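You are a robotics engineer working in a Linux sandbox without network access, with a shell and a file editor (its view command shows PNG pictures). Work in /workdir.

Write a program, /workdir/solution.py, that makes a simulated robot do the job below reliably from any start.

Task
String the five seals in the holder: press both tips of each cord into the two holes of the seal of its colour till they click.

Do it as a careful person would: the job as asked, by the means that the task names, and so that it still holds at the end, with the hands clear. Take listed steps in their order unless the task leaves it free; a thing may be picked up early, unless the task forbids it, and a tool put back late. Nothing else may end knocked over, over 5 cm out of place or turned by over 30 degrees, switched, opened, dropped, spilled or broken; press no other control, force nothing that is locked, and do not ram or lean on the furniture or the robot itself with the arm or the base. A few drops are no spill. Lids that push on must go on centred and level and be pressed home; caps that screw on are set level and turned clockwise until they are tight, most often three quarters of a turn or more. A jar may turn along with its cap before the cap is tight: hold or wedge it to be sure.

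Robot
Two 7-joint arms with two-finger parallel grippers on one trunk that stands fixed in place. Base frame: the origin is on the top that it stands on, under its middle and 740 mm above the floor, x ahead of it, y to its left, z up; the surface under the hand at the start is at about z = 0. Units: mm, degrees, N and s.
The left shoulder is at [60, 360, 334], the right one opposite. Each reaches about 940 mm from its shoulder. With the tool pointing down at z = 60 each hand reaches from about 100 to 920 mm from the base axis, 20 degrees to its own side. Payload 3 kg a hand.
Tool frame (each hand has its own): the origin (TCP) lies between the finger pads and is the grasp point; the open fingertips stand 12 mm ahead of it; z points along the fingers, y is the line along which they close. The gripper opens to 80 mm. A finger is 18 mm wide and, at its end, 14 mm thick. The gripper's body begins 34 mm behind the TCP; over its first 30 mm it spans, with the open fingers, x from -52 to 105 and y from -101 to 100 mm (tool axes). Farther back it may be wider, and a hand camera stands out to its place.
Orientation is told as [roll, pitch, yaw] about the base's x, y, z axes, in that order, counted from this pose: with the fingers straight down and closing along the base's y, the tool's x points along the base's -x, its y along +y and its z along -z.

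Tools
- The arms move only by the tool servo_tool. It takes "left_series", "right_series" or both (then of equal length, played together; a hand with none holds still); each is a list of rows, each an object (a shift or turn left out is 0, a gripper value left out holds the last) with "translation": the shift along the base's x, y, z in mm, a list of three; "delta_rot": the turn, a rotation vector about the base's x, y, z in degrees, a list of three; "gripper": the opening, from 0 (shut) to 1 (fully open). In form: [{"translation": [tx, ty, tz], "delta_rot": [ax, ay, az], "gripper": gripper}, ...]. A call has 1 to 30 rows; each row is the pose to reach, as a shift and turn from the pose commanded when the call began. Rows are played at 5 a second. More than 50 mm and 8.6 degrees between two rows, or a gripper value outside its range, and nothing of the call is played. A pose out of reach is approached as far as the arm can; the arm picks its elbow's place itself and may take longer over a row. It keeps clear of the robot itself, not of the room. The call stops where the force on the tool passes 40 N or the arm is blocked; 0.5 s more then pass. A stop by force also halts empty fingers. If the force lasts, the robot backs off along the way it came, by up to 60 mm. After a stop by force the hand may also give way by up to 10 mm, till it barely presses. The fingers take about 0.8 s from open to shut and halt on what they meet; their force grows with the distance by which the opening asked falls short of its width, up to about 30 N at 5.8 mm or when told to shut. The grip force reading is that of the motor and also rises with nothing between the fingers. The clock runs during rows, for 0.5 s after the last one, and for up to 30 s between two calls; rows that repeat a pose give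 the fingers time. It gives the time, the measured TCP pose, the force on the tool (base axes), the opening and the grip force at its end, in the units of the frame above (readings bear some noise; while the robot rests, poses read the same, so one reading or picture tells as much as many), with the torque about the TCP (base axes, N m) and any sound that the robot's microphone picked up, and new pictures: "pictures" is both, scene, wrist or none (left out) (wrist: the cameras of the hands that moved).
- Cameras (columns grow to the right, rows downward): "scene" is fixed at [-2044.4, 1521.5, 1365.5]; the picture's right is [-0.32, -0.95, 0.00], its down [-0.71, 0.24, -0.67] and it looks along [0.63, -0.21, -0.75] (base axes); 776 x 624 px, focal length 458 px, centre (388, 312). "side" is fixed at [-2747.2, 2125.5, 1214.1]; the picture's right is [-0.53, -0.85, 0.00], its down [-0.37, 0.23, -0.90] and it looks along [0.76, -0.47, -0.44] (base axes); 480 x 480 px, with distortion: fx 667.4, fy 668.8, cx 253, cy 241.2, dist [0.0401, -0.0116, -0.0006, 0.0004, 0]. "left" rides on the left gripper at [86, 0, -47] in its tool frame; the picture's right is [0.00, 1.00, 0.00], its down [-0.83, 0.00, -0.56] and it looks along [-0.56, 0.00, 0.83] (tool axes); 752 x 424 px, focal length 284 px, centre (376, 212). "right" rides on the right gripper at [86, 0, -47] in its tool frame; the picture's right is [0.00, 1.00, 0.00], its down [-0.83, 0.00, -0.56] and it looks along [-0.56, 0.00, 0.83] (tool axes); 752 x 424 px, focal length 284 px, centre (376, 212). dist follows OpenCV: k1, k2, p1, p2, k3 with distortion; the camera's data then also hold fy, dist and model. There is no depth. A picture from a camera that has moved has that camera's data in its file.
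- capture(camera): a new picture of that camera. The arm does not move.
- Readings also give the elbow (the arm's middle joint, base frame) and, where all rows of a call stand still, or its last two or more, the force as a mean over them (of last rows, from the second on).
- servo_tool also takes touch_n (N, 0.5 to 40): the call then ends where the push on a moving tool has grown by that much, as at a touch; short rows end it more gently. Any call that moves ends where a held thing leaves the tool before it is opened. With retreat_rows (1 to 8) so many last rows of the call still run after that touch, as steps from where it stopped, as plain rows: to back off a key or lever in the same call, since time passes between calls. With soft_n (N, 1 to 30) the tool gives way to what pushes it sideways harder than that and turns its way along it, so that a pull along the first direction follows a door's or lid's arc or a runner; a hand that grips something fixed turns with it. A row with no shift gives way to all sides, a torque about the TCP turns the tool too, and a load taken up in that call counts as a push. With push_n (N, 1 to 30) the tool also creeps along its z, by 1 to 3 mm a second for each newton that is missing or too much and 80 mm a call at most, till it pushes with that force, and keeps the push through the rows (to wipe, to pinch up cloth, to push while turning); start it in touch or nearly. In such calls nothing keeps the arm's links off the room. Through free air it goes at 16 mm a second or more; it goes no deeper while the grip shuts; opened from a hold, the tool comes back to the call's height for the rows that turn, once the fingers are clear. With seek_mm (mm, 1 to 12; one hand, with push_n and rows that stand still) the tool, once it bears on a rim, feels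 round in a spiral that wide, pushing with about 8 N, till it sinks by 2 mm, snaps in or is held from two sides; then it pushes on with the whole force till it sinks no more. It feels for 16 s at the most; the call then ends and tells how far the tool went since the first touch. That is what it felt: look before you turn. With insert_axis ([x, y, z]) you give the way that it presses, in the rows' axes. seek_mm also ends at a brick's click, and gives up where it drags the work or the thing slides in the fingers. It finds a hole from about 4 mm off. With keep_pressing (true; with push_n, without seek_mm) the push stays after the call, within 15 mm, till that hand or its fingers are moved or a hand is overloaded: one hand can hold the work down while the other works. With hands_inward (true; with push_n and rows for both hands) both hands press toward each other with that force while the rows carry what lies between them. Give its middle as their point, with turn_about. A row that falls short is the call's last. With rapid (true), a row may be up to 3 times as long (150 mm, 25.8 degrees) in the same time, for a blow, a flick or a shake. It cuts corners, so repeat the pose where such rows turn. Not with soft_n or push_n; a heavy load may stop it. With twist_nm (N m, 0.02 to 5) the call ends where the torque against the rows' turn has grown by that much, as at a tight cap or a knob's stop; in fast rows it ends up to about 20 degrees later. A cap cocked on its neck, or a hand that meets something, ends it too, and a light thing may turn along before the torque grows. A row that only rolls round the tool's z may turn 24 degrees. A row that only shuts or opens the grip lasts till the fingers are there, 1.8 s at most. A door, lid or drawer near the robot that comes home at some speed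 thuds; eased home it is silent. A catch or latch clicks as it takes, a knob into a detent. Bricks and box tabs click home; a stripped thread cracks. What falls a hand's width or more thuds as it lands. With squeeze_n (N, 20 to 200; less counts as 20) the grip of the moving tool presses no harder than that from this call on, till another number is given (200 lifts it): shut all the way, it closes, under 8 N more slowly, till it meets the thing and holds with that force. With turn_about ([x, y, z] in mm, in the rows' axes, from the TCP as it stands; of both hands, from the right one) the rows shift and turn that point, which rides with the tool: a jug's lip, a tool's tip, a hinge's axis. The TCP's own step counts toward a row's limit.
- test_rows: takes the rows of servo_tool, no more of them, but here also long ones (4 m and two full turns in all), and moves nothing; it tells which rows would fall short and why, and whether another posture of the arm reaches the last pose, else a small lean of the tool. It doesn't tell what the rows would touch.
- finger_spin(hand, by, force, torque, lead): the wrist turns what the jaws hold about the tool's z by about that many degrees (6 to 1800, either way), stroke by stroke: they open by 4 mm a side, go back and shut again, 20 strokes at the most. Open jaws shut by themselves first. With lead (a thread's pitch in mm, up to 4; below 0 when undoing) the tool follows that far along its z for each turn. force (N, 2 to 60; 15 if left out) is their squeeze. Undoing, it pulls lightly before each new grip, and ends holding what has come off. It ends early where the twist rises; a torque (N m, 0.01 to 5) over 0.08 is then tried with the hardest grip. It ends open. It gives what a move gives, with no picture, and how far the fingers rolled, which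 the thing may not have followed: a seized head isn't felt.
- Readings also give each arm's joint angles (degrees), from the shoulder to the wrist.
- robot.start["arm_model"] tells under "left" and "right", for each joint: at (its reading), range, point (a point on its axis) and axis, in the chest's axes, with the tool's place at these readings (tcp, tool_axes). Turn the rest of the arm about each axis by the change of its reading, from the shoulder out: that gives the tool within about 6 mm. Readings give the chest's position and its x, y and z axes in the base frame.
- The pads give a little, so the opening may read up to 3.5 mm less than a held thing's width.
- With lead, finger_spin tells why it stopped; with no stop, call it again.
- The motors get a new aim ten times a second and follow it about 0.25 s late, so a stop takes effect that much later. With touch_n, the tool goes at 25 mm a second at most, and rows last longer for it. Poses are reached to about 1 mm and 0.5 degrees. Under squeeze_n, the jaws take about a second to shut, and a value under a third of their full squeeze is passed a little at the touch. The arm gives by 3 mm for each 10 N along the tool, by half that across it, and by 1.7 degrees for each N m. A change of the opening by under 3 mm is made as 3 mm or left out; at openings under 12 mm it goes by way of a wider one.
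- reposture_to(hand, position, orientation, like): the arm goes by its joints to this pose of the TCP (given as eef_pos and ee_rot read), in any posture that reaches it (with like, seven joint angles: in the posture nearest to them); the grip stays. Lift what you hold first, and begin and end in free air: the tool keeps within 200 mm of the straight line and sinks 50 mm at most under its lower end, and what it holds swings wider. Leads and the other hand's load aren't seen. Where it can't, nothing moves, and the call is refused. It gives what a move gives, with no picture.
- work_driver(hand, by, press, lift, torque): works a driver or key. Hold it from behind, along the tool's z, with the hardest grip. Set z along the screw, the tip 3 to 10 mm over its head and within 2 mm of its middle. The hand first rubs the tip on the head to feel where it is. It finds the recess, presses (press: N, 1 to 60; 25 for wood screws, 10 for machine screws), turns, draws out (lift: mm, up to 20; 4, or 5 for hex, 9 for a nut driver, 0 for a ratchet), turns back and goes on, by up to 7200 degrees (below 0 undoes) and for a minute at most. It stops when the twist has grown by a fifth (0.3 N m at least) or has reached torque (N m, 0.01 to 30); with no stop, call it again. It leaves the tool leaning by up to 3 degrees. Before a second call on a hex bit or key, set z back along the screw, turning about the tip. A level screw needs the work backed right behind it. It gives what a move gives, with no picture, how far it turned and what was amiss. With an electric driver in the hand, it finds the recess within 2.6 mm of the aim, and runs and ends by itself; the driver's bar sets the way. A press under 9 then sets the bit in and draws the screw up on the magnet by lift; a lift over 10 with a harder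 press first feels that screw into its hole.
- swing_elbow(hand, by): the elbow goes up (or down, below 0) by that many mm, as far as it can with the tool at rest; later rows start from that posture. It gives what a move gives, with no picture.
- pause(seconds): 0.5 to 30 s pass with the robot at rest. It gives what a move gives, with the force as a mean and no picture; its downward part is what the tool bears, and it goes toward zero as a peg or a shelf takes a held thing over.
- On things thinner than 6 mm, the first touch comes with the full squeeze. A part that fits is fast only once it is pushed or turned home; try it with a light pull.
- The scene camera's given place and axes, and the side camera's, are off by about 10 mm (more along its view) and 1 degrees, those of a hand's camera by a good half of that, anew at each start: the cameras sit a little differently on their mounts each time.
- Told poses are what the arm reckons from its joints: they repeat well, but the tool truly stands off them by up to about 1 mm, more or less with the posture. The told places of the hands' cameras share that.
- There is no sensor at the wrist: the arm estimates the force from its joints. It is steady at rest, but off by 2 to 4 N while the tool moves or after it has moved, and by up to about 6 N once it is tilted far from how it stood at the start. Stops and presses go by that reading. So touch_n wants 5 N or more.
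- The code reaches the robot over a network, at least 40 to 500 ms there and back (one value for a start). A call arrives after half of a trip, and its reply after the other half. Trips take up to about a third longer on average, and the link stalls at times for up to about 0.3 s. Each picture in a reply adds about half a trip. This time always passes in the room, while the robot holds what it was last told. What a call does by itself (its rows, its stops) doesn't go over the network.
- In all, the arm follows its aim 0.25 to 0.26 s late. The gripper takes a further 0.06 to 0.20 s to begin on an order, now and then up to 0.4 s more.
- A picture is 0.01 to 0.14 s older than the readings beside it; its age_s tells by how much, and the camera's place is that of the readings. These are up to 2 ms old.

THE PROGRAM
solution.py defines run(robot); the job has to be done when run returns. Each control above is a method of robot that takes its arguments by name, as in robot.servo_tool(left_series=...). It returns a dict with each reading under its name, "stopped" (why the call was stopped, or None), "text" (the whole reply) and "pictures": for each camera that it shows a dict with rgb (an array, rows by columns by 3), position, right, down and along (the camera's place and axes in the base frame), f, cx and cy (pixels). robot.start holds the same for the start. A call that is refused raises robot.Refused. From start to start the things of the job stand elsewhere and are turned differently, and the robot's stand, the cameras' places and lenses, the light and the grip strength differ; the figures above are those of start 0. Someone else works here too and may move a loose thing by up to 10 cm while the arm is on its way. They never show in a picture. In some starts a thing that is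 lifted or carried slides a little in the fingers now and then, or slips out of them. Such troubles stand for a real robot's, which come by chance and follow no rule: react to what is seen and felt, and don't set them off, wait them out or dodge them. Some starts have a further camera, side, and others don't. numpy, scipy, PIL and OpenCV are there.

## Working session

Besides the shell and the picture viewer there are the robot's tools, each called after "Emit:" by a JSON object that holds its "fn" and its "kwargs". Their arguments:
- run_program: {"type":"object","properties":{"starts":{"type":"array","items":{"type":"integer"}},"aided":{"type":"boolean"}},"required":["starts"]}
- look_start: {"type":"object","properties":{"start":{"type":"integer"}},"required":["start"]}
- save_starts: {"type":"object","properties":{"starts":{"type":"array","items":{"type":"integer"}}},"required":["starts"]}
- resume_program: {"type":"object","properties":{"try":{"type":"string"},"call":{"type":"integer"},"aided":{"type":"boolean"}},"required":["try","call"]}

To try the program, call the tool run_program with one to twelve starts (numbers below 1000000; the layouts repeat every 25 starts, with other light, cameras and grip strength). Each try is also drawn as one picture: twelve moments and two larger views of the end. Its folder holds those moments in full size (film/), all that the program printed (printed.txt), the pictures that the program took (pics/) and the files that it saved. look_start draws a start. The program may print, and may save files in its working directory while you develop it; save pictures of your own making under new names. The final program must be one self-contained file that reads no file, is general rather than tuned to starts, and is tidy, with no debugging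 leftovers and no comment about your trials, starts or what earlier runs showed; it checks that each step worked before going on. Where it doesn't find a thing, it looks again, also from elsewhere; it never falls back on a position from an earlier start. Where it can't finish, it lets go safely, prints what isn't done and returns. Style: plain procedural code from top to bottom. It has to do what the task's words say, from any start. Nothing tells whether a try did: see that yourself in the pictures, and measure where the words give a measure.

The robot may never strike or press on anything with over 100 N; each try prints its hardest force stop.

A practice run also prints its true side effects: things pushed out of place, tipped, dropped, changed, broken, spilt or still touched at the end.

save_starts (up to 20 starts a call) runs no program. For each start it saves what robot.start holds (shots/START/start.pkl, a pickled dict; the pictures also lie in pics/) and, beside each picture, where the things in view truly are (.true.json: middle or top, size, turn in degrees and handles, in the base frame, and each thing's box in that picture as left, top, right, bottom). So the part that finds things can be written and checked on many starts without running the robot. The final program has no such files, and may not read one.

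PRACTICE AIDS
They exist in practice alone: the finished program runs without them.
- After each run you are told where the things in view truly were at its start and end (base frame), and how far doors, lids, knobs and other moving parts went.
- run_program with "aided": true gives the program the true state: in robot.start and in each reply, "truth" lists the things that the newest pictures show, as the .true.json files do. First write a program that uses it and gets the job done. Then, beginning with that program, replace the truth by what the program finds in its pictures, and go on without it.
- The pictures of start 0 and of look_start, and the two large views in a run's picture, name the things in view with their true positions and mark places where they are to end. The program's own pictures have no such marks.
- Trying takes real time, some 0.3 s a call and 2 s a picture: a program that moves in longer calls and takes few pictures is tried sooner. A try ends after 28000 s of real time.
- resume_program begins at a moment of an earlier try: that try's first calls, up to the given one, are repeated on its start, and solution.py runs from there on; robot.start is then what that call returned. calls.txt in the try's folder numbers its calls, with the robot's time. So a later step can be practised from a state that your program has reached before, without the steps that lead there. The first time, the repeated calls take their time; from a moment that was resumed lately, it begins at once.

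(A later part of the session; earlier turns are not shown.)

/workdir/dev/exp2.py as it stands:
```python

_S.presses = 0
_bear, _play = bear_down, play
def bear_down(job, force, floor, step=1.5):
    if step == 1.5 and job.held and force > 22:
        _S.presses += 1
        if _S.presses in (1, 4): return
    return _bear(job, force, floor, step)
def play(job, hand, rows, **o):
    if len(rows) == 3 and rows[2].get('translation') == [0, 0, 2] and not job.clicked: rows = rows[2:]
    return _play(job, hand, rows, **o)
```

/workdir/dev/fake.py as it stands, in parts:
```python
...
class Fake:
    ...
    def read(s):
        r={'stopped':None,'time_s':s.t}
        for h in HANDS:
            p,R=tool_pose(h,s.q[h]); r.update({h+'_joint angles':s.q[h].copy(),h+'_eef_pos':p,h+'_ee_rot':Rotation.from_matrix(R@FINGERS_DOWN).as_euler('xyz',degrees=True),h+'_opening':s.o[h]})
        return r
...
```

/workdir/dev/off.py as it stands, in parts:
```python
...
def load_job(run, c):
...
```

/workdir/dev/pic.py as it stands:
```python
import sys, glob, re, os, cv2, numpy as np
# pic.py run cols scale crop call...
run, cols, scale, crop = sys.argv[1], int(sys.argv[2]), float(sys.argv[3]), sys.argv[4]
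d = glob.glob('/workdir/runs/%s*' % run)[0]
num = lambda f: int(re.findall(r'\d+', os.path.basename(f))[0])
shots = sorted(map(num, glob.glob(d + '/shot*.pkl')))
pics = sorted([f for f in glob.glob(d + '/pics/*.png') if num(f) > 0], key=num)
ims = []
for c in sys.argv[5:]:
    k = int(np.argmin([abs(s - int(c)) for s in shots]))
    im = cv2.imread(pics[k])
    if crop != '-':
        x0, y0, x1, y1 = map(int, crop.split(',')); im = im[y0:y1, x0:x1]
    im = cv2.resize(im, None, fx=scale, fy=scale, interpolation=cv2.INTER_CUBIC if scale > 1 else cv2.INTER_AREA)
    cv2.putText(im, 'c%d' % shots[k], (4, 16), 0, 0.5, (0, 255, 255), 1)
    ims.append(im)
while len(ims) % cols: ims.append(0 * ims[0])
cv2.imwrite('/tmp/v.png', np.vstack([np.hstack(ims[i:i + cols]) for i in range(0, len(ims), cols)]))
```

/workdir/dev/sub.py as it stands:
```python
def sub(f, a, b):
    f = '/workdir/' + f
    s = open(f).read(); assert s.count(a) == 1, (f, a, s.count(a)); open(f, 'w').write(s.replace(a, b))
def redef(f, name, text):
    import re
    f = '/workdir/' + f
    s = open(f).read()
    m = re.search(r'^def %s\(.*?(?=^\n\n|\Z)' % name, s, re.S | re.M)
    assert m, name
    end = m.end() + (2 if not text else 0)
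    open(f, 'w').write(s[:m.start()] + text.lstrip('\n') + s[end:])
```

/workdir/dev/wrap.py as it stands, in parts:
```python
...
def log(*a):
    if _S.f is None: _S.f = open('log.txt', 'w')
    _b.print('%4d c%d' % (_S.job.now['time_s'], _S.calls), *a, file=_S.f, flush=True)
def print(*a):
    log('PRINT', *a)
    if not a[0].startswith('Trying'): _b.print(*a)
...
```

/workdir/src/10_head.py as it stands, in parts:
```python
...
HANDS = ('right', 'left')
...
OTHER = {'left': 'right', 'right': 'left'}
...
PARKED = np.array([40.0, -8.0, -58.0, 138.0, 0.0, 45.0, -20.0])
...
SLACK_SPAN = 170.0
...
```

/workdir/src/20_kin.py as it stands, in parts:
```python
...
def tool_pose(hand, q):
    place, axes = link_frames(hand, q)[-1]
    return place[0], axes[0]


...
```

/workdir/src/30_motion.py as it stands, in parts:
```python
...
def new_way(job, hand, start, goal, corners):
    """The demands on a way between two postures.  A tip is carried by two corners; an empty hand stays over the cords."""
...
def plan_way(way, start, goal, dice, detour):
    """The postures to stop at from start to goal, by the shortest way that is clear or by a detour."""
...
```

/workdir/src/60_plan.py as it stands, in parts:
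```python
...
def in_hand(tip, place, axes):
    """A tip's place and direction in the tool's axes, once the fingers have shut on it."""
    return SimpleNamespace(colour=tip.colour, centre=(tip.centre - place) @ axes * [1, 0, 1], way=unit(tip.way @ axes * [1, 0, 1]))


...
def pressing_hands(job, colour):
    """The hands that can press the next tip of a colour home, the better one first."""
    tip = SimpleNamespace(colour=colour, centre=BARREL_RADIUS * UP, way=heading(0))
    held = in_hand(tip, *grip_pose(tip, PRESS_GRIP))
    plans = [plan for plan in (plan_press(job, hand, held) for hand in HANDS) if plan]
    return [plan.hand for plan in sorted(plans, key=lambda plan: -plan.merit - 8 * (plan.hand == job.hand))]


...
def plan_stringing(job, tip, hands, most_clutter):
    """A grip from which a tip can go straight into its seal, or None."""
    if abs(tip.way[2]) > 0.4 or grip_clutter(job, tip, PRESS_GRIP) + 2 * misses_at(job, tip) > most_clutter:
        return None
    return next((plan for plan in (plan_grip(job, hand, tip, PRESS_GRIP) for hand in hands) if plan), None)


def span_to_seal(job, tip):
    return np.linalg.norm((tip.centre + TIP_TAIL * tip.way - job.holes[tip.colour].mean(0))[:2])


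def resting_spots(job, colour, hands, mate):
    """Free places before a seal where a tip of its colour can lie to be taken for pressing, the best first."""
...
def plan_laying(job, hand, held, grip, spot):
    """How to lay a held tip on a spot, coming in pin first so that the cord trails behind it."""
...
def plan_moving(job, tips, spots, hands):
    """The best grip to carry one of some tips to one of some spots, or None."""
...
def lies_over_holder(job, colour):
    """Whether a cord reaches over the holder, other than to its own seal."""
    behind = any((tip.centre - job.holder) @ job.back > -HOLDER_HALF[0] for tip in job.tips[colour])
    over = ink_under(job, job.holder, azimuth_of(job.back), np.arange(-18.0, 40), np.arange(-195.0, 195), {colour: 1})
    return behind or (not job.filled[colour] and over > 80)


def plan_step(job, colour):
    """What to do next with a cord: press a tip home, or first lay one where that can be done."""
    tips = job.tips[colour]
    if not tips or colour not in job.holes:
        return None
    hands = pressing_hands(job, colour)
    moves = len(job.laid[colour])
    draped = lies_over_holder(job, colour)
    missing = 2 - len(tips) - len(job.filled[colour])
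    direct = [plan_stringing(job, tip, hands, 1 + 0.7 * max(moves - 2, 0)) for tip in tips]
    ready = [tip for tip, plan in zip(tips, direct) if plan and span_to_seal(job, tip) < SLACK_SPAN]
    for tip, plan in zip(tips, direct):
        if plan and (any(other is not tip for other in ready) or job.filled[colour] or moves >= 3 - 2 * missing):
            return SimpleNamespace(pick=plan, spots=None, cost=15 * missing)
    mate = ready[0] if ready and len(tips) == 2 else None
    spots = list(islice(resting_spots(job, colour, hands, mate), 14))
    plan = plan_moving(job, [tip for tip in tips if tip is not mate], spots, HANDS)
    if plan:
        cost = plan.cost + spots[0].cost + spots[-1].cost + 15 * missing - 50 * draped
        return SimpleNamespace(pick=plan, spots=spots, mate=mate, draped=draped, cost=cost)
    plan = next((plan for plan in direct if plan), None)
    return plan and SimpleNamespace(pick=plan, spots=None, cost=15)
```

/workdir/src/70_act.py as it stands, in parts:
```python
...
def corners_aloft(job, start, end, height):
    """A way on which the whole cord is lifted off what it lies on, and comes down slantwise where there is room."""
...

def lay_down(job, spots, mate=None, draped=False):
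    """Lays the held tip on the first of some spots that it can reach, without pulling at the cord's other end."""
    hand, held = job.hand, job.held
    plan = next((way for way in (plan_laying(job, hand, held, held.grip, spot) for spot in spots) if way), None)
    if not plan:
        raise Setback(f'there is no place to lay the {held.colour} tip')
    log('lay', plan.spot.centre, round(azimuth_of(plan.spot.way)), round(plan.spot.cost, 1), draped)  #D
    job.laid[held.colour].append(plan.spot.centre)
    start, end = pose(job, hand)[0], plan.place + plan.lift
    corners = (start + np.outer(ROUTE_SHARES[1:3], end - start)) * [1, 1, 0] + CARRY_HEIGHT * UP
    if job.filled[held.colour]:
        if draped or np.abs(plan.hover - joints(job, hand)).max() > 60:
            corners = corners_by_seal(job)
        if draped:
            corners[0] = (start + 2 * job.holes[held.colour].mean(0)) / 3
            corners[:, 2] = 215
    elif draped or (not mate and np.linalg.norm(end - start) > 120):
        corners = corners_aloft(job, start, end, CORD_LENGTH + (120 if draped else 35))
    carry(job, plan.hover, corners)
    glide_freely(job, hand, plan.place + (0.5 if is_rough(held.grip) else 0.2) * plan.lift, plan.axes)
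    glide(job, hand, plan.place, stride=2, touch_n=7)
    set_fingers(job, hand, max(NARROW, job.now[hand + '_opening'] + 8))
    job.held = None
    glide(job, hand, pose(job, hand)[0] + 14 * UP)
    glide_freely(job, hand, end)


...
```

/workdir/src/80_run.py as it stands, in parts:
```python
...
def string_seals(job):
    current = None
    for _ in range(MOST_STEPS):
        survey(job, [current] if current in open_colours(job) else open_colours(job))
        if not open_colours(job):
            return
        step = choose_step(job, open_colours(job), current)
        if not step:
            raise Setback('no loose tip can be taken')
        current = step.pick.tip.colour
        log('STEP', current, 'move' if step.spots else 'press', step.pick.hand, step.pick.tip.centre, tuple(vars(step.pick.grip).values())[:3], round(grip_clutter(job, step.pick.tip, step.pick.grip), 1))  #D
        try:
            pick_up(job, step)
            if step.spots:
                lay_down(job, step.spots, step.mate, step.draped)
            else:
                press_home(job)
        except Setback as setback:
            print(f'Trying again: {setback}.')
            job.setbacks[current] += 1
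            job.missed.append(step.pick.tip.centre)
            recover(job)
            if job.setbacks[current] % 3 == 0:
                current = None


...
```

View /tmp/v.png

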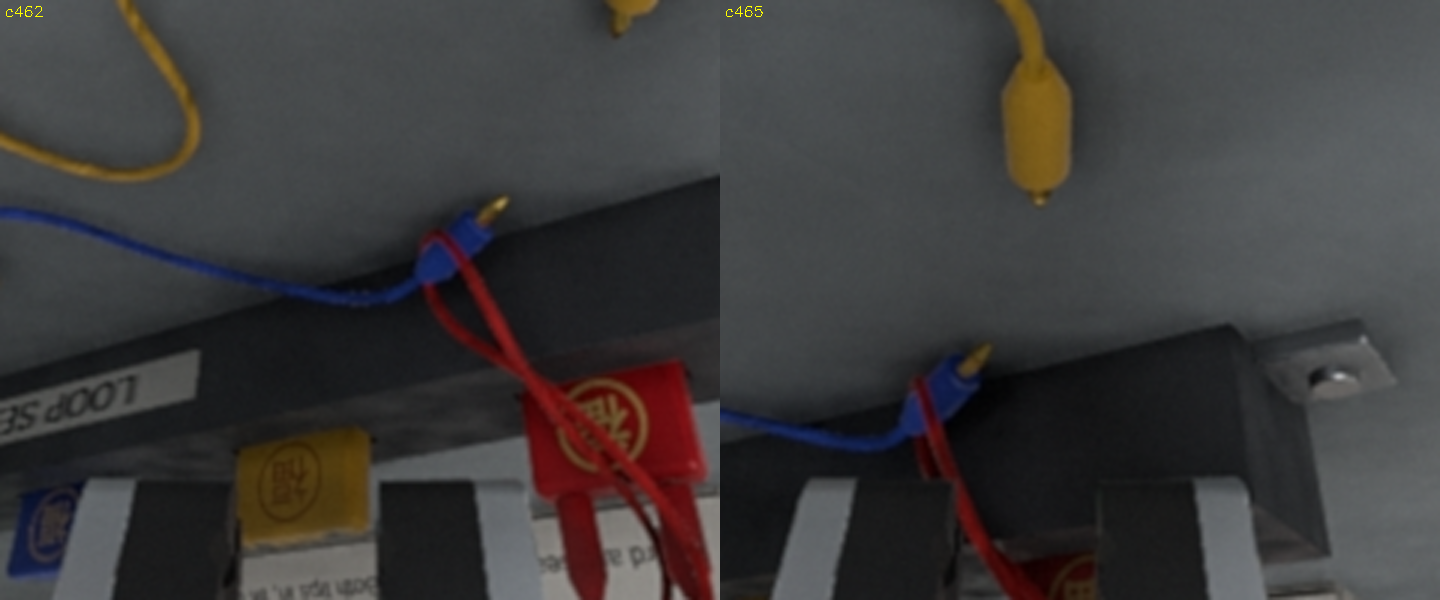

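```bash
cd /workdir && cat > /tmp/e.py <<'E'
exec(open('/workdir/dev/sub.py').read())
redef('src/60_plan.py', 'plan_step', '''
def plan_step(job, colour):
    """What to do next with a cord: press a tip home, or first lay one where that can be done."""
    tips = job.tips[colour]
    if not tips or colour not in job.holes:
        return None
    hands = pressing_hands(job, colour)
    moves = len(job.laid[colour])
    draped = lies_over_holder(job, colour)
    missing = 2 - len(tips) - len(job.filled[colour])
    direct = [plan_stringing(job, tip, hands, 1 + 0.7 * max(moves - 2, 0)) for tip in tips]
    ready = [tip for tip, plan in zip(tips, direct) if plan and span_to_seal(job, tip) < SLACK_SPAN]
    for tip, plan in zip(tips, direct):
        if plan and (any(other is not tip for other in ready) or job.filled[colour] or moves >= 4):
            return SimpleNamespace(pick=plan, spots=None, cost=15 * missing)
    for mate in ready[:len(tips) - 1] + [None]:
        spots = list(islice(resting_spots(job, colour, hands, mate), 14))
        plan = plan_moving(job, [tip for tip in tips if tip is not mate], spots, HANDS)
        if plan:
            cost = plan.cost + spots[0].cost + spots[-1].cost + 15 * missing - 50 * draped
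            whole = not mate and bool(ready or missing or np.linalg.norm(spots[0].centre - plan.tip.centre) > 120)
            return SimpleNamespace(pick=plan, spots=spots, whole=whole, draped=draped, cost=cost)
    plan = next((plan for plan in direct if plan), None)
    return plan and SimpleNamespace(pick=plan, spots=None, cost=15)
''')
sub('src/70_act.py', 'def lay_down(job, spots, mate=None, draped=False):', 'def lay_down(job, spots, whole=False, draped=False):')
sub('src/70_act.py', 'elif draped or (not mate and np.linalg.norm(end - start) > 120):', 'elif draped or whole:')
sub('src/70_act.py', "round(plan.spot.cost, 1), draped)", "round(plan.spot.cost, 1), whole, draped)")
sub('src/80_run.py', 'step.mate, step.draped', 'step.whole, step.draped')
redef('src/40_camera.py', 'rays_of', '')
redef('src/10_head.py', 'wrapped', '')
E
python3 /tmp/e.py && cat > /tmp/a.py <<'E'
exec(open('/workdir/dev/off.py').read())
job = load_job('014_start114', 470); job.things.pop('standing tips'); job.unheard=set()
s = plan_step(job, 'blue'); p = s.pick; print(p.hand, p.tip, p.grip, p.hover, s.whole)
job.held = in_hand(p.tip, p.place, p.axes); job.now[OTHER[p.hand] + '_joint angles'] = PARKED
l = next(w for w in (plan_laying(job, p.hand, job.held, p.grip, sp) for sp in s.spots) if w)
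c = corners_aloft(job, p.place + p.lift, l.place + l.lift, 270); print(c, l.place)
for q in plan_way(new_way(job, p.hand, p.hover, l.hover, c), p.hover, l.hover, job.dice, 0): print('  ', q.round(), tool_pose(p.hand, q)[0].round())
E
python3 /tmp/a.py; dev/build.sh dev/exp2.py
```

```text
right namespace(colour='blue', centre=array([ 136.6, -139.8,    4. ]), way=array([-0.3, -0.9,  0. ]), score=1.5575722) namespace(lean=40, flip=0, skew=0, at=-2.0, opening=15.0) [ 60.   10.    9.9 157.2  -1.9  53.    2. ] True
[[ 137.6 -137.1  270. ]
 [ 136.     5.   270. ]] [ 109.1 -120.    15.6]
   [ 62. -25.   6. 156.   7.  81.   4.] [ 143. -121.  243.]
   [ 63. -26.  -0. 155.  28.  70.   8.] [136. -42. 269.]
   [ 66. -20.  -2. 153.  40.  62.   9.] [139.   3. 259.]
   [ 63.   7.  -7. 163.  48.  47.  11.] [ 144. -120.   61.]
1534 solution.py
```

Emit:
{"fn": "run_program", "kwargs": {"starts": [100,106,107,114,121,122], "aided": true}}

```text
start 100: the program ran to its end; ended at 1342 s after 960 calls; force stops 0; side effects: none; picture: runs/015_start100/film.png
truly, at the start (base frame, mm): seal chart middle [434.0, -86.0, 89.0], turned -72.0 degrees; white seal middle [271.0, -130.0, 31.0], turned -90.0 degrees; green seal middle [271.0, -50.0, 31.0], turned -90.0 degrees; box of seals middle [516.0, 600.0, 50.0], turned -85.0 degrees; green cord cone middle [556.0, -470.0, 84.0], turned -90.0 degrees; blue seal middle [271.0, 30.0, 31.0], turned -90.0 degrees
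truly, at the end (base frame, mm): red cord middle [236.0, 192.0, 66.0]; red cord tip middle [271.0, 180.0, 60.0], turned -119.0 degrees; red cord tip middle [272.0, 201.0, 61.0], turned -163.0 degrees; gold cord middle [256.0, 132.0, 57.0]; gold cord tip middle [271.0, 120.0, 60.0], turned -110.0 degrees; gold cord tip middle [271.0, 99.0, 60.0], turned -101.0 degrees; blue cord middle [240.0, 47.0, 66.0]; blue cord tip middle [271.0, 20.0, 60.0], turned 63.0 degrees; blue cord tip middle [271.0, 41.0, 60.0], turned 123.0 degrees; green cord middle [267.0, -47.0, 54.0]; green cord tip middle [227.0, -17.0, 5.0], turned -127.0 degrees; green cord tip middle [271.0, -40.0, 60.0], turned -71.0 degrees; white cord middle [258.0, -122.0, 70.0]; white cord tip middle [271.0, -141.0, 60.0], turned 160.0 degrees; white cord tip middle [271.0, -120.0, 60.0], turned -64.0 degrees; green cord cone middle [556.0, -470.0, 84.0], turned -90.0 degrees
Not strung: green (1 of 2 tips)

start 106: the program ran to its end; ended at 1630 s after 1077 calls; force stops 0; side effects: seal blue tipped; picture: runs/015_start106/film.png
truly, at the start (base frame, mm): seal chart middle [442.0, 71.0, 89.0], turned -98.0 degrees; green cord cone middle [556.0, -520.0, 84.0], turned -90.0 degrees; white seal middle [271.0, -180.0, 31.0], turned -90.0 degrees; red seal middle [271.0, 140.0, 31.0], turned -90.0 degrees; green seal middle [271.0, -100.0, 31.0], turned -90.0 degrees; white cord cone middle [506.0, -640.0, 84.0], turned -90.0 degrees; blue seal middle [271.0, -20.0, 31.0], turned -90.0 degrees; box of seals middle [516.0, 550.0, 50.0], turned -85.0 degrees
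truly, at the end (base frame, mm): red cord middle [249.0, 117.0, 58.0]; red cord tip middle [271.0, 130.0, 60.0], turned -116.0 degrees; red cord tip middle [271.0, 151.0, 60.0], turned 64.0 degrees; gold cord middle [248.0, 89.0, 64.0]; gold cord tip middle [271.0, 49.0, 60.0], turned -73.0 degrees; gold cord tip middle [271.0, 70.0, 60.0], turned 108.0 degrees; blue cord middle [206.0, -9.0, 21.0]; blue cord tip middle [271.0, -10.0, 22.0], turned 125.0 degrees; green cord middle [274.0, -106.0, 65.0]; green cord tip middle [272.0, -111.0, 60.0], turned 73.0 degrees; green cord tip middle [271.0, -89.0, 60.0], turned -8.0 degrees; white cord middle [229.0, -201.0, 29.0]; white cord tip middle [272.0, -170.0, 60.0], turned 117.0 degrees; white cord tip middle [131.0, -181.0, 4.0], turned 92.0 degrees; green cord cone middle [556.0, -520.0, 84.0], turned -90.0 degrees; box of seals middle [516.0, 550.0, 50.0], turned -85.0 degrees
Not strung: white (1 of 2 tips)

start 107: the program ran to its end; ended at 1081 s after 840 calls; force stops 0; side effects: none; picture: runs/015_start107/film.png
truly, at the start (base frame, mm): red cord middle [135.0, -199.0, 2.0]; red cord tip middle [176.0, -141.0, 4.0], turned -51.0 degrees; red cord tip middle [200.0, -171.0, 4.0], turned -51.0 degrees; gold cord middle [59.0, 133.0, 2.0]; gold cord tip middle [129.0, 125.0, 4.0], turned -112.0 degrees; gold cord tip middle [114.0, 89.0, 4.0], turned -112.0 degrees; blue cord middle [47.0, -195.0, 2.0]; blue cord tip middle [115.0, -217.0, 4.0], turned -125.0 degrees; blue cord tip middle [93.0, -250.0, 4.0], turned -124.0 degrees; green cord middle [138.0, 62.0, 2.0]; green cord tip middle [201.0, 95.0, 4.0], turned -78.0 degrees; green cord tip middle [209.0, 57.0, 4.0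], turned -78.0 degrees; white cord middle [124.0, -95.0, 2.0]; white cord tip middle [188.0, -64.0, 4.0], turned -79.0 degrees; white cord tip middle [195.0, -102.0, 4.0], turned -79.0 degrees; seal chart middle [406.0, 22.0, 89.0], turned -83.0 degrees
truly, at the end (base frame, mm): red cord middle [287.0, 61.0, 68.0]; red cord tip middle [271.0, 79.0, 60.0], turned -26.0 degrees; red cord tip middle [271.0, 100.0, 60.0], turned 168.0 degrees; gold cord middle [288.0, -22.0, 65.0]; gold cord tip middle [271.0, -1.0, 60.0], turned 19.0 degrees; gold cord tip middle [271.0, 20.0, 60.0], turned -165.0 degrees; blue cord middle [236.0, -65.0, 66.0]; blue cord tip middle [271.0, -59.0, 61.0], turned 38.0 degrees; blue cord tip middle [271.0, -80.0, 60.0], turned -163.0 degrees; green cord middle [245.0, -127.0, 62.0]; green cord tip middle [271.0, -139.0, 60.0], turned -152.0 degrees; green cord tip middle [271.0, -160.0, 60.0], turned 124.0 degrees; white cord middle [240.0, -224.0, 60.0]; white cord tip middle [271.0, -241.0, 60.0], turned 163.0 degrees; white cord tip middle [271.0, -220.0, 60.0], turned -108.0 degrees; green cord cone middle [556.0, -570.0, 84.0], turned -90.0 degrees
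All five seals are strung.

start 114: the program ran to its end; ended at 1245 s after 895 calls; force stops 0; side effects: none; picture: runs/015_start114/film.png
truly, at the start (base frame, mm): red cord middle [113.0, -181.0, 2.0]; gold cord middle [131.0, 181.0, 2.0]; blue cord middle [43.0, -219.0, 2.0]; green cord middle [120.0, 31.0, 2.0]; white cord middle [122.0, -66.0, 2.0]; seal chart middle [537.0, -70.0, 89.0], turned -92.0 degrees; gold seal middle [271.0, 10.0, 31.0], turned -90.0 degrees; blue seal middle [271.0, -70.0, 31.0], turned -90.0 degrees; red seal middle [271.0, 90.0, 31.0], turned -90.0 degrees; green seal middle [271.0, -150.0, 31.0], turned -90.0 degrees; white seal middle [271.0, -230.0, 31.0], turned -90.0 degrees; green cord cone middle [556.0, -570.0, 84.0], turned -90.0 degrees; white cord cone middle [506.0, -690.0, 84.0], turned -90.0 degrees
truly, at the end (base frame, mm): red cord middle [275.0, 123.0, 66.0]; red cord tip middle [271.0, 80.0, 60.0], turned 73.0 degrees; red cord tip middle [271.0, 100.0, 60.0], turned -64.0 degrees; gold cord middle [263.0, 48.0, 67.0]; gold cord tip middle [271.0, 0.0, 60.0], turned -63.0 degrees; gold cord tip middle [272.0, 21.0, 60.0], turned -65.0 degrees; blue cord middle [248.0, -96.0, 63.0]; blue cord tip middle [271.0, -81.0, 60.0], turned -118.0 degrees; blue cord tip middle [271.0, -60.0, 60.0], turned 146.0 degrees; green cord middle [241.0, -146.0, 60.0]; green cord tip middle [272.0, -140.0, 64.0], turned -72.0 degrees; green cord tip middle [271.0, -161.0, 60.0], turned -162.0 degrees; white cord middle [262.0, -206.0, 64.0]; white cord tip middle [271.0, -219.0, 60.0], turned 10.0 degrees; white cord tip middle [271.0, -240.0, 60.0], turned -37.0 degrees; green cord cone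 middle [556.0, -570.0, 84.0], turned -90.0 degrees
All five seals are strung.

start 121: the program ran to its end; ended at 1164 s after 844 calls; force stops 0; side effects: none; picture: runs/015_start121/film.png
truly, at the start (base frame, mm): red cord middle [282.0, 30.0, 26.0]; gold cord middle [31.0, 85.0, 2.0]; gold cord tip middle [90.0, 67.0, 4.0], turned -75.0 degrees; blue cord middle [132.0, -88.0, 2.0]; blue cord tip middle [196.0, -56.0, 4.0], turned -80.0 degrees; green cord middle [132.0, 122.0, 2.0]; white cord middle [113.0, 56.0, 2.0]; seal chart middle [497.0, 166.0, 89.0], turned -80.0 degrees; box of seals middle [516.0, 600.0, 50.0], turned -85.0 degrees; red seal middle [271.0, 190.0, 31.0], turned -90.0 degrees; green seal middle [271.0, -50.0, 31.0], turned -90.0 degrees; white seal middle [271.0, -130.0, 31.0], turned -90.0 degrees; blue seal middle [271.0, 30.0, 31.0], turned -90.0 degrees; gold seal middle [271.0, 110.0, 31.0], turned -90.0 degrees
truly, at the end (base frame, mm): red cord middle [249.0, 217.0, 62.0]; red cord tip middle [271.0, 180.0, 60.0], turned 73.0 degrees; red cord tip middle [271.0, 201.0, 64.0], turned -17.0 degrees; gold cord middle [280.0, 137.0, 66.0]; gold cord tip middle [271.0, 121.0, 60.0], turned 117.0 degrees; gold cord tip middle [271.0, 100.0, 60.0], turned 81.0 degrees; blue cord middle [244.0, 52.0, 63.0]; blue cord tip middle [271.0, 20.0, 60.0], turned -72.0 degrees; green cord middle [241.0, -44.0, 60.0]; green cord tip middle [272.0, -39.0, 60.0], turned 56.0 degrees; green cord tip middle [271.0, -60.0, 60.0], turned -73.0 degrees; white cord middle [257.0, -95.0, 67.0]; white cord tip middle [272.0, -120.0, 60.0], turned -72.0 degrees; white cord tip middle [271.0, -141.0, 60.0], turned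 -163.0 degrees; green cord cone middle [556.0, -470.0, 84.0], turned -90.0 degrees; white cord cone middle [506.0, -590.0, 84.0], turned -90.0 degrees
All five seals are strung.

start 122: the program ran to its end; ended at 1492 s after 1090 calls; force stops 2, the hardest at 52 N; side effects: none; picture: runs/015_start122/film.png
truly, at the start (base frame, mm): box of seals middle [516.0, 600.0, 50.0], turned -85.0 degrees; seal chart middle [429.0, 34.0, 89.0], turned -104.0 degrees; white seal middle [271.0, -130.0, 31.0], turned -90.0 degrees; red seal middle [271.0, 190.0, 31.0], turned -90.0 degrees; green seal middle [271.0, -50.0, 31.0], turned -90.0 degrees; green cord cone middle [556.0, -470.0, 84.0], turned -90.0 degrees; blue seal middle [271.0, 30.0, 31.0], turned -90.0 degrees
truly, at the end (base frame, mm): red cord middle [238.0, 173.0, 62.0]; red cord tip middle [271.0, 201.0, 60.0], turned -35.0 degrees; red cord tip middle [271.0, 180.0, 60.0], turned -37.0 degrees; gold cord middle [248.0, 90.0, 63.0]; gold cord tip middle [271.0, 99.0, 60.0], turned 108.0 degrees; gold cord tip middle [271.0, 120.0, 60.0], turned 9.0 degrees; blue cord middle [250.0, 36.0, 58.0]; blue cord tip middle [271.0, 41.0, 60.0], turned -156.0 degrees; blue cord tip middle [271.0, 20.0, 60.0], turned -110.0 degrees; green cord middle [246.0, -59.0, 56.0]; green cord tip middle [271.0, -39.0, 60.0], turned 155.0 degrees; green cord tip middle [271.0, -60.0, 60.0], turned -78.0 degrees; white cord middle [249.0, -138.0, 42.0]; white cord tip middle [271.0, -120.0, 60.0], turned -71.0 degrees; white cord tip middle [271.0, -141.0, 61.0], turned 101.0 degrees; green cord cone middle [556.0, -470.0, 84.0], turned -90.0 degrees
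All five seals are strung.
```

```bash
cd /workdir; for s in 100 106 107 114 121 122; do echo "== $s  steps: $(grep -c STEP runs/015_start$s/log.txt)"; grep -E 'PRINT|STOPPED|NOWAY|HEARD.*(pop|thud)|SHORT|tailed|tail ' runs/015_start$s/log.txt | cut -c1-170; done
```

```text
== 100  steps: 32
  86 c51 STOPPED servo_tool stopped in row 6 (right hand): the force on the tool changed by as much as was asked; the 
 141 c89 STOPPED servo_tool stopped in row 6 (right hand): the force on the tool changed by as much as was asked; the 
 249 c166 tail 0 0 [ 0.3  0.6  0.2 -0.   2.5 -0.9 -2. ] T-me [ 0.2 -0.3  3.6] yaw -72.0 tilt 0 3.3
 257 c175 tailed True  13.7:1 11.8:1 11.6:3 11.5:6 11.0:10 9.7:12 8.3:10 T-me [ 0.2 -0.3  0.6] yaw -72.0 tilt 2 3.3
 267 c182 NOWAY right [50.4, -1.1, -3.0, 132.1, 25.3, 75.0, 35.2] [-17.4, 20.5, 62.9, 161.1, -63.8, 20.3, -63.7]
 267 c182 PRINT Trying again: there is no clear way to the next posture.
 285 c195 PRINT Trying again: the green tip is not where it was seen.
 306 c210 PRINT Trying again: the green tip is not where it was seen.
 595 c416 STOPPED servo_tool stopped in row 6 (right hand): the force on the tool changed by as much as was asked; the 
 656 c466 tail 0 0 [ 0.3  0.4 -0.2 -0.1 -0.2 -0.1  0. ] T-me [0.3 0.7 4.6] yaw -119.0 tilt 0 3.0
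 664 c475 tailed True  12.9:0 12.8:3 12.8:7 12.7:8 12.2:12 11.3:12 8.5:10 T-me [0.3 0.7 0.6] yaw -119.0 tilt 4 3.0
 734 c534 tail 0 0 [-1.3  0.5  1.4 -0.4 -1.   0.4  0.7] T-me [1.4 0.7 4.6] yaw -160.0 tilt 3 3.6
 748 c549 tailed False  13.5:-0 12.4:1 12.3:4 12.2:6 12.3:10 12.3:12 12.0:15 11.8:18 11.8:19 10.5:22 10.5:24 10.4:26 10.3:30 T-me [1.4 1.7 2.6] yaw -163.0 tilt 7 3.6
 755 c556 tail 0 0 [-0.2  0.5  0.2 -0.6 -0.2  0.6  0.2] T-me [0.4 0.7 2.6] yaw -163.0 tilt 3 3.0
 767 c569 tailed True  13.4:-0 11.8:-1 11.0:2 10.9:4 10.8:8 10.8:10 10.9:12 10.7:16 10.5:18 9.7:20 9.2:22 T-me [1.4 1.7 1.6] yaw -163.0 tilt 6 2.6
 807 c592 STOPPED servo_tool stopped in row 6 (right hand): the force on the tool changed by as much as was asked; the 
1229 c890 PRINT Trying again: the fingers missed the green tip.
1247 c904 PRINT Trying again: the green tip is not where it was seen.
1264 c913 NOWAY right [36.1, -7.1, -54.1, 137.9, 1.3, 45.1, -21.0] [-20.6, 23.1, 64.3, 159.9, -66.2, 22.7, -73.8]
1264 c913 PRINT Trying again: there is no clear way to the next posture.
1283 c925 PRINT Trying again: the green tip is not where it was seen.
1305 c938 PRINT Trying again: the green tip is not where it was seen.
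1327 c952 PRINT Trying again: the green tip is not where it was seen.
1342 c960 PRINT Not strung: green (1 of 2 tips)
== 106  steps: 34
 235 c147 tail 0 0 [-1.   0.4  0.9 -0.1 -0.5 -0.4  0.5] T-me [ 0.4 -0.6  4.4] yaw 69.0 tilt 3 3.2
 243 c155 tailed True  13.1:0 12.7:3 12.6:5 11.4:8 10.4:8 9.5:7 T-me [0.4 0.4 1.4] yaw 69.0 tilt 2 3.2
 327 c210 PRINT Trying again: the hand fell short of its aim.
 406 c267 tail 0 0 [-1.3  0.3  1.1  0.1 -1.1 -0.4  0.7] T-me [  0.5  -2.5 -37.6] yaw 127.0 tilt 14 3.2
 420 c280 tailed False  14.2:1 12.7:0 10.7:1 9.6:-0 8.1:1 6.5:1 4.7:1 3.5:1 1.7:1 0.7:1 -1.2:2 T-me [  0.5  -2.5 -37.6] yaw 127.0 tilt 14 3.2
 428 c287 tail 0 0 [-0.   0.3  0.   0.  -0.5 -0.4  0.5] T-me [  0.5  -2.5 -37.6] yaw 127.0 tilt 14 2.3
 440 c299 tailed False  13.0:1 12.2:1 10.5:1 8.5:1 7.3:2 5.4:1 4.3:0 3.0:1 1.5:0 -0.3:0 T-me [  0.5  -2.5 -37.6] yaw 127.0 tilt 14 2.3
 709 c473 tail 0 0 [-0.6  0.1  0.6  0.3 -0.1 -0.8 -0.3] T-me [-0.2  0.1  5.4] yaw 73.0 tilt 1 3.6
 727 c489 tailed False  13.5:1 13.1:4 12.8:7 12.8:8 12.8:11 9.8:8 9.8:10 9.7:14 9.7:16 9.6:21 9.5:23 9.4:25 9.3:29 9.2:32 T-me [ 0.8 -1.9  4.4] yaw 73.0 tilt 9 5.1
 736 c496 tail 0 0 [-0.5  0.5  0.5 -0.5 -0.4  0.7  0.4] T-me [-0.2 -0.9  4.4] yaw 74.0 tilt 1 3.4
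 751 c510 tailed True  12.7:0 12.6:4 12.6:7 12.4:8 12.2:12 12.2:14 12.1:19 8.1:12 8.1:16 8.1:18 5.7:18 4.4:18 T-me [ 0.8 -1.9  0.4] yaw 73.0 tilt 5 5.6
 992 c666 PRINT Trying again: the arm does not keep to its way.
1305 c868 PRINT Trying again: the white tip is not where it was seen.
1327 c882 PRINT Trying again: the white tip is not where it was seen.
1353 c898 STOPPED servo_tool stopped in row 6 (right hand): the force on the tool changed by as much as was asked; the 
1355 c898 PRINT Trying again: something lies under the fingers.
1379 c913 PRINT Trying again: the white tip is not where it was seen.
1401 c926 PRINT Trying again: the white tip is not where it was seen.
1422 c939 PRINT Trying again: the white tip is not where it was seen.
1445 c953 PRINT Trying again: the white tip is not where it was seen.
1471 c969 STOPPED servo_tool stopped in row 5 (right hand): the force on the tool changed by as much as was asked; the 
1472 c969 PRINT Trying again: something lies under the fingers.
1630 c1069 PRINT Not strung: white (1 of 2 tips)
== 107  steps: 25
 119 c79 STOPPED servo_tool stopped in row 6 (right hand): the force on the tool changed by as much as was asked; the 
 174 c127 tail -10 20 [-0.8  0.7  1.2 -0.3  0.9 -0.3 -0.4] T-me [0.8 0.8 4.3] yaw -152.0 tilt 0 3.0
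 181 c137 tailed True  13.3:2 12.6:4 12.4:8 12.0:14 12.1:17 10.7:16 10.1:19 8.0:17 T-me [0.8 0.8 0.3] yaw -151.0 tilt 4 2.7
 412 c319 tail 0 0 [-0.2  1.2  0.  -0.  -1.6  0.8  1.1] T-me [-0.7  1.6  4.3] yaw -165.0 tilt 0 3.0
 420 c329 tailed True  12.6:2 12.4:6 12.3:10 12.4:12 12.0:14 10.8:15 9.8:17 8.4:15 T-me [-0.7  1.6  0.3] yaw -165.0 tilt 4 3.0
 469 c358 STOPPED servo_tool stopped in row 6 (right hand): the force on the tool changed by as much as was asked; the 
 493 c375 STOPPED servo_tool stopped in row 6 (right hand): the force on the tool changed by as much as was asked; the 
 495 c375 PRINT Trying again: something lies under the fingers.
 516 c392 STOPPED servo_tool stopped in row 6 (right hand): the force on the tool changed by as much as was asked; the 
 518 c392 PRINT Trying again: something lies under the fingers.
 543 c409 PRINT Trying again: the red tip is not where it was seen.
 783 c594 SHORT row 6 (row 6: the arm would meet the robot's body; short by 4.0 mm and 0.0 degrees)
 907 c703 PRINT Trying again: the red tip is not where it was seen.
 919 c714 PRINT Trying again: the red tip is not where it was seen.
 952 c739 STOPPED servo_tool stopped in row 6 (left hand): the force on the tool changed by as much as was asked; the c
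1081 c839 PRINT All five seals are strung.
== 114  steps: 26
 187 c128 tail 0 0 [ 0.5  0.3 -0.4 -0.   0.2 -0.4 -0. ] T-me [ 0.4 -0.7  4.4] yaw -63.0 tilt 0 3.2
 195 c137 tailed True  13.5:-1 12.9:2 12.7:6 12.6:8 12.6:10 10.9:11 9.5:12 T-me [0.4 0.3 0.4] yaw -63.0 tilt 4 3.2
 321 c230 STOPPED servo_tool stopped in row 6 (right hand): the force on the tool changed by as much as was asked; the 
 514 c374 tail -10 0 [-0.7  0.5  0.6 -0.   0.7 -0.5 -0.6] T-me [-0.   0.6  5.4] yaw -70.0 tilt 0 3.4
 524 c385 tailed False  14.0:-1 13.5:3 13.3:6 13.3:9 13.1:11 12.9:16 12.6:19 12.6:22 12.3:28 T-me [2.  2.6 4.4] yaw -70.0 tilt 11 3.5
 531 c392 tail -10 0 [-0.1  0.5  0.2 -0.3 -0.9  0.3  1.1] T-me [1.  0.6 4.4] yaw -71.0 tilt 5 2.6
 541 c403 tailed False  13.4:-2 13.3:-0 13.6:5 13.6:8 13.5:11 13.0:16 12.8:20 12.7:23 12.6:28 T-me [3.  1.6 4.4] yaw -71.0 tilt 11 2.6
 585 c429 STOPPED servo_tool stopped in row 6 (right hand): the force on the tool changed by as much as was asked; the 
 769 c562 NOWAY right [139.9, 18.9, -77.5, 169.0, 56.9, 58.9, -6.8] [136.6, 33.1, -14.6, 163.5, 106.1, -26.0, -160.0]
 769 c562 PRINT Trying again: there is no clear way to the next posture.
 787 c571 NOWAY right [136.7, 23.6, -94.0, 130.0, 42.6, 86.8, 20.0] [80.0, 19.4, -14.8, 151.8, -150.1, -25.5, 1.7]
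 787 c571 PRINT Trying again: there is no clear way to the next posture.
 798 c577 NOWAY right [136.7, 23.6, -94.0, 130.0, 42.6, 86.8, 20.0] [79.9, 19.4, -14.7, 151.9, -150.2, -25.5, 1.7]
 798 c577 PRINT Trying again: there is no clear way to the next posture.
 836 c600 STOPPED servo_tool stopped in row 6 (right hand): the force on the tool changed by as much as was asked; the 
1115 c792 STOPPED servo_tool stopped in row 6 (left hand): the force on the tool changed by as much as was asked; the c
1245 c892 PRINT All five seals are strung.
== 121  steps: 22
 125 c75 STOPPED servo_tool stopped in row 6 (right hand): the force on the tool changed by as much as was asked; the 
 185 c123 tail 0 0 [ 0.1  0.3 -0.1 -0.1  0.1  0.   0.1] T-me [-0.7  0.9  5.4] yaw -17.0 tilt 1 3.4
 199 c138 tailed False  14.0:1 13.9:4 13.6:6 13.5:9 13.3:12 13.2:14 12.7:16 12.7:19 12.6:20 12.0:24 11.9:26 11.8:28 11.7:32 T-me [0.3 2.9 4.4] yaw -17.0 tilt 12 4.0
 207 c145 tail 0 0 [-0.3  0.6  0.3 -0.8 -0.6  1.   0.3] T-me [ 0.3 -0.1  5.4] yaw -17.0 tilt 3 2.8
 220 c159 tailed False  13.6:1 13.5:3 13.1:6 13.0:8 12.9:11 12.9:15 12.8:17 12.7:20 12.7:23 12.6:26 12.4:29 12.3:30 T-me [0.3 1.9 4.4] yaw -17.0 tilt 8 2.8
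 481 c351 tail 0 0 [-1.3  0.4  1.1 -0.  -1.  -0.5  1.1] T-me [-0.7  0.9  4.4] yaw 17.0 tilt 1 3.4
 493 c363 tailed True  13.1:4 13.0:8 13.0:10 12.7:12 12.4:16 12.0:18 11.9:21 11.8:24 11.6:29 4.7:15 T-me [-0.7  0.9  0.4] yaw 17.0 tilt 0 5.6
 585 c418 STOPPED servo_tool stopped in row 6 (right hand): the force on the tool changed by as much as was asked; the 
 968 c697 STOPPED servo_tool stopped in row 6 (right hand): the force on the tool changed by as much as was asked; the 
1163 c843 PRINT All five seals are strung.
== 122  steps: 32
 122 c78 STOPPED servo_tool stopped in row 7 (right hand): the force on the tool changed by as much as was asked; the 
 183 c127 tail -10 -20 [-2.3 -8.8  3.9  1.2  7.7 -7.6 -4.6] T-me [-0.1  0.6  4.5] yaw 101.0 tilt 1 3.0
 188 c134 tailed True  13.3:1 13.1:3 12.2:7 11.3:10 9.1:8 T-me [-0.1  1.6  0.5] yaw 101.0 tilt 4 3.0
 320 c226 STOPPED servo_tool stopped in row 1 (right hand): the force on the tool passed its limit at 52 N (the reading
 488 c351 tail 0 0 [-1.3  0.2  1.2  0.  -0.8 -0.3  0.5] T-me [0.6 0.9 4.5] yaw -156.0 tilt 0 3.0
 497 c362 tailed True  14.1:-0 12.8:2 12.7:6 12.6:7 12.5:11 12.4:14 12.2:15 10.3:17 9.2:17 T-me [1.6 1.9 0.5] yaw -156.0 tilt 5 2.8
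 536 c386 STOPPED servo_tool stopped in row 6 (right hand): the force on the tool changed by as much as was asked; the 
 646 c458 STOPPED servo_tool stopped in row 6 (right hand): the force on the tool changed by as much as was asked; the 
 839 c602 PRINT Trying again: the fingers missed the gold tip.
 875 c629 PRINT Trying again: the fingers missed the gold tip.
 918 c660 STOPPED servo_tool stopped in row 1 (left hand): the force on the tool passed its limit at 40 N (the readings
 919 c660 PRINT Trying again: the fingers missed the gold tip.
 998 c714 PRINT Trying again: the fingers missed the gold tip.
1066 c766 STOPPED servo_tool stopped in row 6 (left hand): the force on the tool changed by as much as was asked; the c
1068 c766 PRINT Trying again: something lies under the fingers.
1118 c804 STOPPED servo_tool stopped in row 6 (left hand): the force on the tool changed by as much as was asked; the c
1243 c898 NOWAY left [102.4, 6.5, -23.1, 168.5, 23.9, 6.4, 55.9] [121.9, -4.2, -73.8, 132.5, 21.8, 73.4, 38.0]
1243 c898 NOWAY left [102.4, 6.5, -23.1, 168.5, 23.9, 6.4, 55.9] [93.7, -14.7, -39.2, 139.0, 13.2, 67.8, 50.0]
1243 c898 NOWAY left [102.4, 6.5, -23.1, 168.5, 23.9, 6.4, 55.9] [88.4, -23.9, -26.0, 143.6, 6.6, 66.0, 62.0]
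1243 c898 NOWAY left [102.4, 6.5, -23.1, 168.5, 23.9, 6.4, 55.9] [60.7, 20.3, -26.3, 109.0, 29.3, 89.5, 23.0]
1243 c898 NOWAY left [102.4, 6.5, -23.1, 168.5, 23.9, 6.4, 55.9] [71.8, 9.0, -32.5, 118.2, 24.3, 81.6, 29.0]
1243 c898 NOWAY left [102.4, 6.5, -23.1, 168.5, 23.9, 6.4, 55.9] [90.3, -5.3, -44.1, 126.4, 14.1, 74.6, 41.0]
1243 c898 NOWAY left [102.4, 6.5, -23.1, 168.5, 23.9, 6.4, 55.9] [79.2, 27.4, -13.9, 106.7, 24.2, 73.9, 23.0]
1265 c911 STOPPED servo_tool stopped in row 6 (left hand): the force on the tool changed by as much as was asked; the c
1491 c1086 PRINT All five seals are strung.
```

```bash
cd /workdir && cat > dev/lg.sh <<'E'
#!/bin/bash
# lg.sh run from to [width]
awk -v a=$2 -v b=$3 '{c=substr($2,2)+0; if (c>=a && c<=b) print}' /workdir/runs/$1*/log.txt | grep -v -E ' open |HEARD snap' | cut -c1-${4:-170}
E
chmod +x dev/lg.sh; dev/lg.sh 015_start100 60 212; echo; dev/lg.sh 015_start100 510 535; echo;  dev/lg.sh 015_start100 870 960
```

```text
 108 c65 fit [183.5 136.4   2.9] -91 -5 T-me [-0.5 -2.4  1.1] yaw 178.0 tilt 90
 113 c68 gripped 2.0 [0.3 0.1 2.1] 6.9 
 115 c69 lay [131.9  49.9   4. ] 180 4.4 False False
 129 c80 survey 0 gr(130,49,180)(132,-3,180)
 129 c80 STEP green move right [130.  49.   4.] (0, 180, 0) 1.0
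 139 c87 fit [130.5  50.3   4. ] 173 10 T-me [-1.5 -0.3 -0. ] yaw 88.0 tilt 90
 141 c89 STOPPED servo_tool stopped in row 6 (right hand): the force on the tool changed by as much as was asked; the 
 149 c90 gripped 2.6 [-0.3 -0.3  2.6] 6.9 
 151 c91 lay [118.8 -70.1   4. ] 180 5.6 False False
 170 c103 survey 0 gr(117,-70,180)(131,-3,180)
 170 c103 STEP green move right [117. -70.   4.] (40, 0, 0) 3.4
 181 c110 fit [118.2 -69.9   4. ] -180 -1 T-me [-1.2 -0.1 -0. ] yaw 89.0 tilt 90
 186 c113 gripped 1.8 [0.3 0.3 1.6] 6.6 
 188 c114 lay [131.9  39.9   4. ] 180 6.0 False False
 200 c124 survey 0 gr(131,39,180)(132,-2,180)
 200 c124 STEP green press right [131.  39.   4.] (45, 0, 0) 0.7
 207 c130 fit [132.1  39.3   3.3] 179 0 T-me [-1.1 -0.3  0.7] yaw 89.0 tilt 90
 216 c137 gripped -0.2 [ 0.5  1.  -0.3] 6.6  3.0:3 2.1:4 1.6:4 1.6:7
 218 c140 held 0.5 0.0 brass 0.97 T-me [ 0.7 -0.3  1.3] yaw 89.0 tilt 90
 218 c140 press 1 -48 39
 231 c149 held -0.5 0.0 brass 1.00 T-me [ 0.7 -0.4 -0.3] yaw -72.0 tilt 1
 231 c149 holes [270.8 -50.2  53.9] [] [[271.0, -50.0, 31.0]]
 234 c152 above 0 0 [270.8 -39.7  53.9] T-me [ 0.2 -0.3 -0.4] yaw -72.0 tilt 1 [[271.0, -50.0, 31.0]]
 241 c159 probe 3  3.7:5 2.2:7 1.4:9 0.6:12 0.2:13 -1.2:12
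 242 c160 pushed False 
 249 c166 tail 0 0 [ 0.3  0.6  0.2 -0.   2.5 -0.9 -2. ] T-me [ 0.2 -0.3  3.6] yaw -72.0 tilt 0 3.3
 257 c175 tailed True  13.7:1 11.8:1 11.6:3 11.5:6 11.0:10 9.7:12 8.3:10 T-me [ 0.2 -0.3  0.6] yaw -72.0 tilt 2 3.3
 267 c182 survey 0 gr(227,-17,170)
 267 c182 STEP green move right [227.1 -18.    4. ] (0, 180, 0) 0.0
 267 c182 NOWAY right [50.4, -1.1, -3.0, 132.1, 25.3, 75.0, 35.2] [-17.4, 20.5, 62.9, 161.1, -63.8, 20.3, -63.7]
 267 c182 PRINT Trying again: there is no clear way to the next posture.
 274 c187 survey 0 gr(227,-17,170)
 274 c187 STEP green move right [227.1 -18.    4. ] (0, 180, 0) 0.0
 274 c187 detour 4 [50.0, -1.0, -3.0, 132.0, 25.0, 75.0, 35.0] [-17.0, 20.0, 63.0, 161.0, -64.0, 20.0, -64.0]
 285 c195 PRINT Trying again: the green tip is not where it was seen.
 294 c202 survey 0 gr(227,-18,180)
 294 c202 STEP green move right [227. -18.   4.] (0, 180, 0) 0.0
 294 c202 detour 4 [-27.0, -4.0, 74.0, 132.0, 28.0, 76.0, 33.0] [-20.0, 22.0, 64.0, 160.0, -66.0, 22.0, -74.0]
 306 c210 PRINT Trying again: the green tip is not where it was seen.

 711 c511 above 0 0 [270.6 200.3  53.9] T-me [ 0.4 -0.3  0.6] yaw -161.0 tilt 0 [[271.0, 190.0, 31.0]]
 717 c518 probe 1  3.6:1 3.1:3 2.1:6 1.6:7 1.2:10 -0.0:12
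 726 c528 pushed False  6.0:15 5.3:17 5.2:18 4.8:22 4.4:24 3.8:25 2.8:26 0.2:23 -1.4:23
 734 c534 tail 0 0 [-1.3  0.5  1.4 -0.4 -1.   0.4  0.7] T-me [1.4 0.7 4.6] yaw -160.0 tilt 3 3.6

1200 c876 survey 0 gr(228,-18,180)
1200 c876 choices [('green', 15.7)]
1200 c876 STEP green move left [228. -18.   4.] (-15, 180, 0) 0.0
1212 c883 fit [295.3 -46.1  54.2] -43 15 T-me [-24.3   6.1   5.8] yaw -71.0 tilt 1
1229 c890 gripped 1.4 [ 0.5 -0.5  1.4] 0.0 
1229 c890 PRINT Trying again: the fingers missed the green tip.
1236 c897 survey 0 gr(229,-17,180)
1236 c897 STEP green move left [229. -17.   4.] (0, 180, 0) 0.0
1247 c904 PRINT Trying again: the green tip is not where it was seen.
1250 c906 detour 4 [3.0, 27.0, 52.0, 148.0, -58.0, 25.0, -73.0] [-31.0, -5.0, 77.0, 132.0, 29.0, 77.0, 32.0]
1258 c911 survey 0 gr(229,-18,180)
1258 c911 STEP green move right [229. -18.   4.] (0, 180, 0) 0.0
1264 c913 NOWAY right [36.1, -7.1, -54.1, 137.9, 1.3, 45.1, -21.0] [-20.6, 23.1, 64.3, 159.9, -66.2, 22.7, -73.8]
1264 c913 PRINT Trying again: there is no clear way to the next posture.
1271 c918 survey 0 gr(228,-17,180)
1271 c918 choices [('green', 31.2)]
1271 c918 STEP green move right [228. -17.   4.] (-15, 180, 0) 0.0
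1283 c925 PRINT Trying again: the green tip is not where it was seen.
1293 c931 survey 0 gr(228,-18,180)
1293 c931 STEP green move right [228. -18.   4.] (-15, 180, 0) 0.0
1305 c938 PRINT Trying again: the green tip is not where it was seen.
1316 c944 survey 0 gr(227,-17,180)
1316 c944 STEP green move right [227. -17.   4.] (0, 180, 0) 0.0
1316 c944 detour 3 [48.0, -1.0, -1.0, 132.0, 25.0, 75.0, 35.0] [-20.0, 23.0, 64.0, 160.0, -65.0, 22.0, -74.0]
1327 c952 PRINT Trying again: the green tip is not where it was seen.
1330 c954 detour 2 [-8.0, 29.0, 59.0, 152.0, -65.0, 27.0, -71.0] [-31.0, -5.0, 77.0, 132.0, 29.0, 77.0, 32.0]
1336 c958 survey 0 
1342 c960 PRINT Not strung: green (1 of 2 tips)
```

```bash
cd /workdir && python3 dev/pic.py 015_start100 2 1.2 126,60,626,424 182 193 195 923
```

```text
(no output)
```

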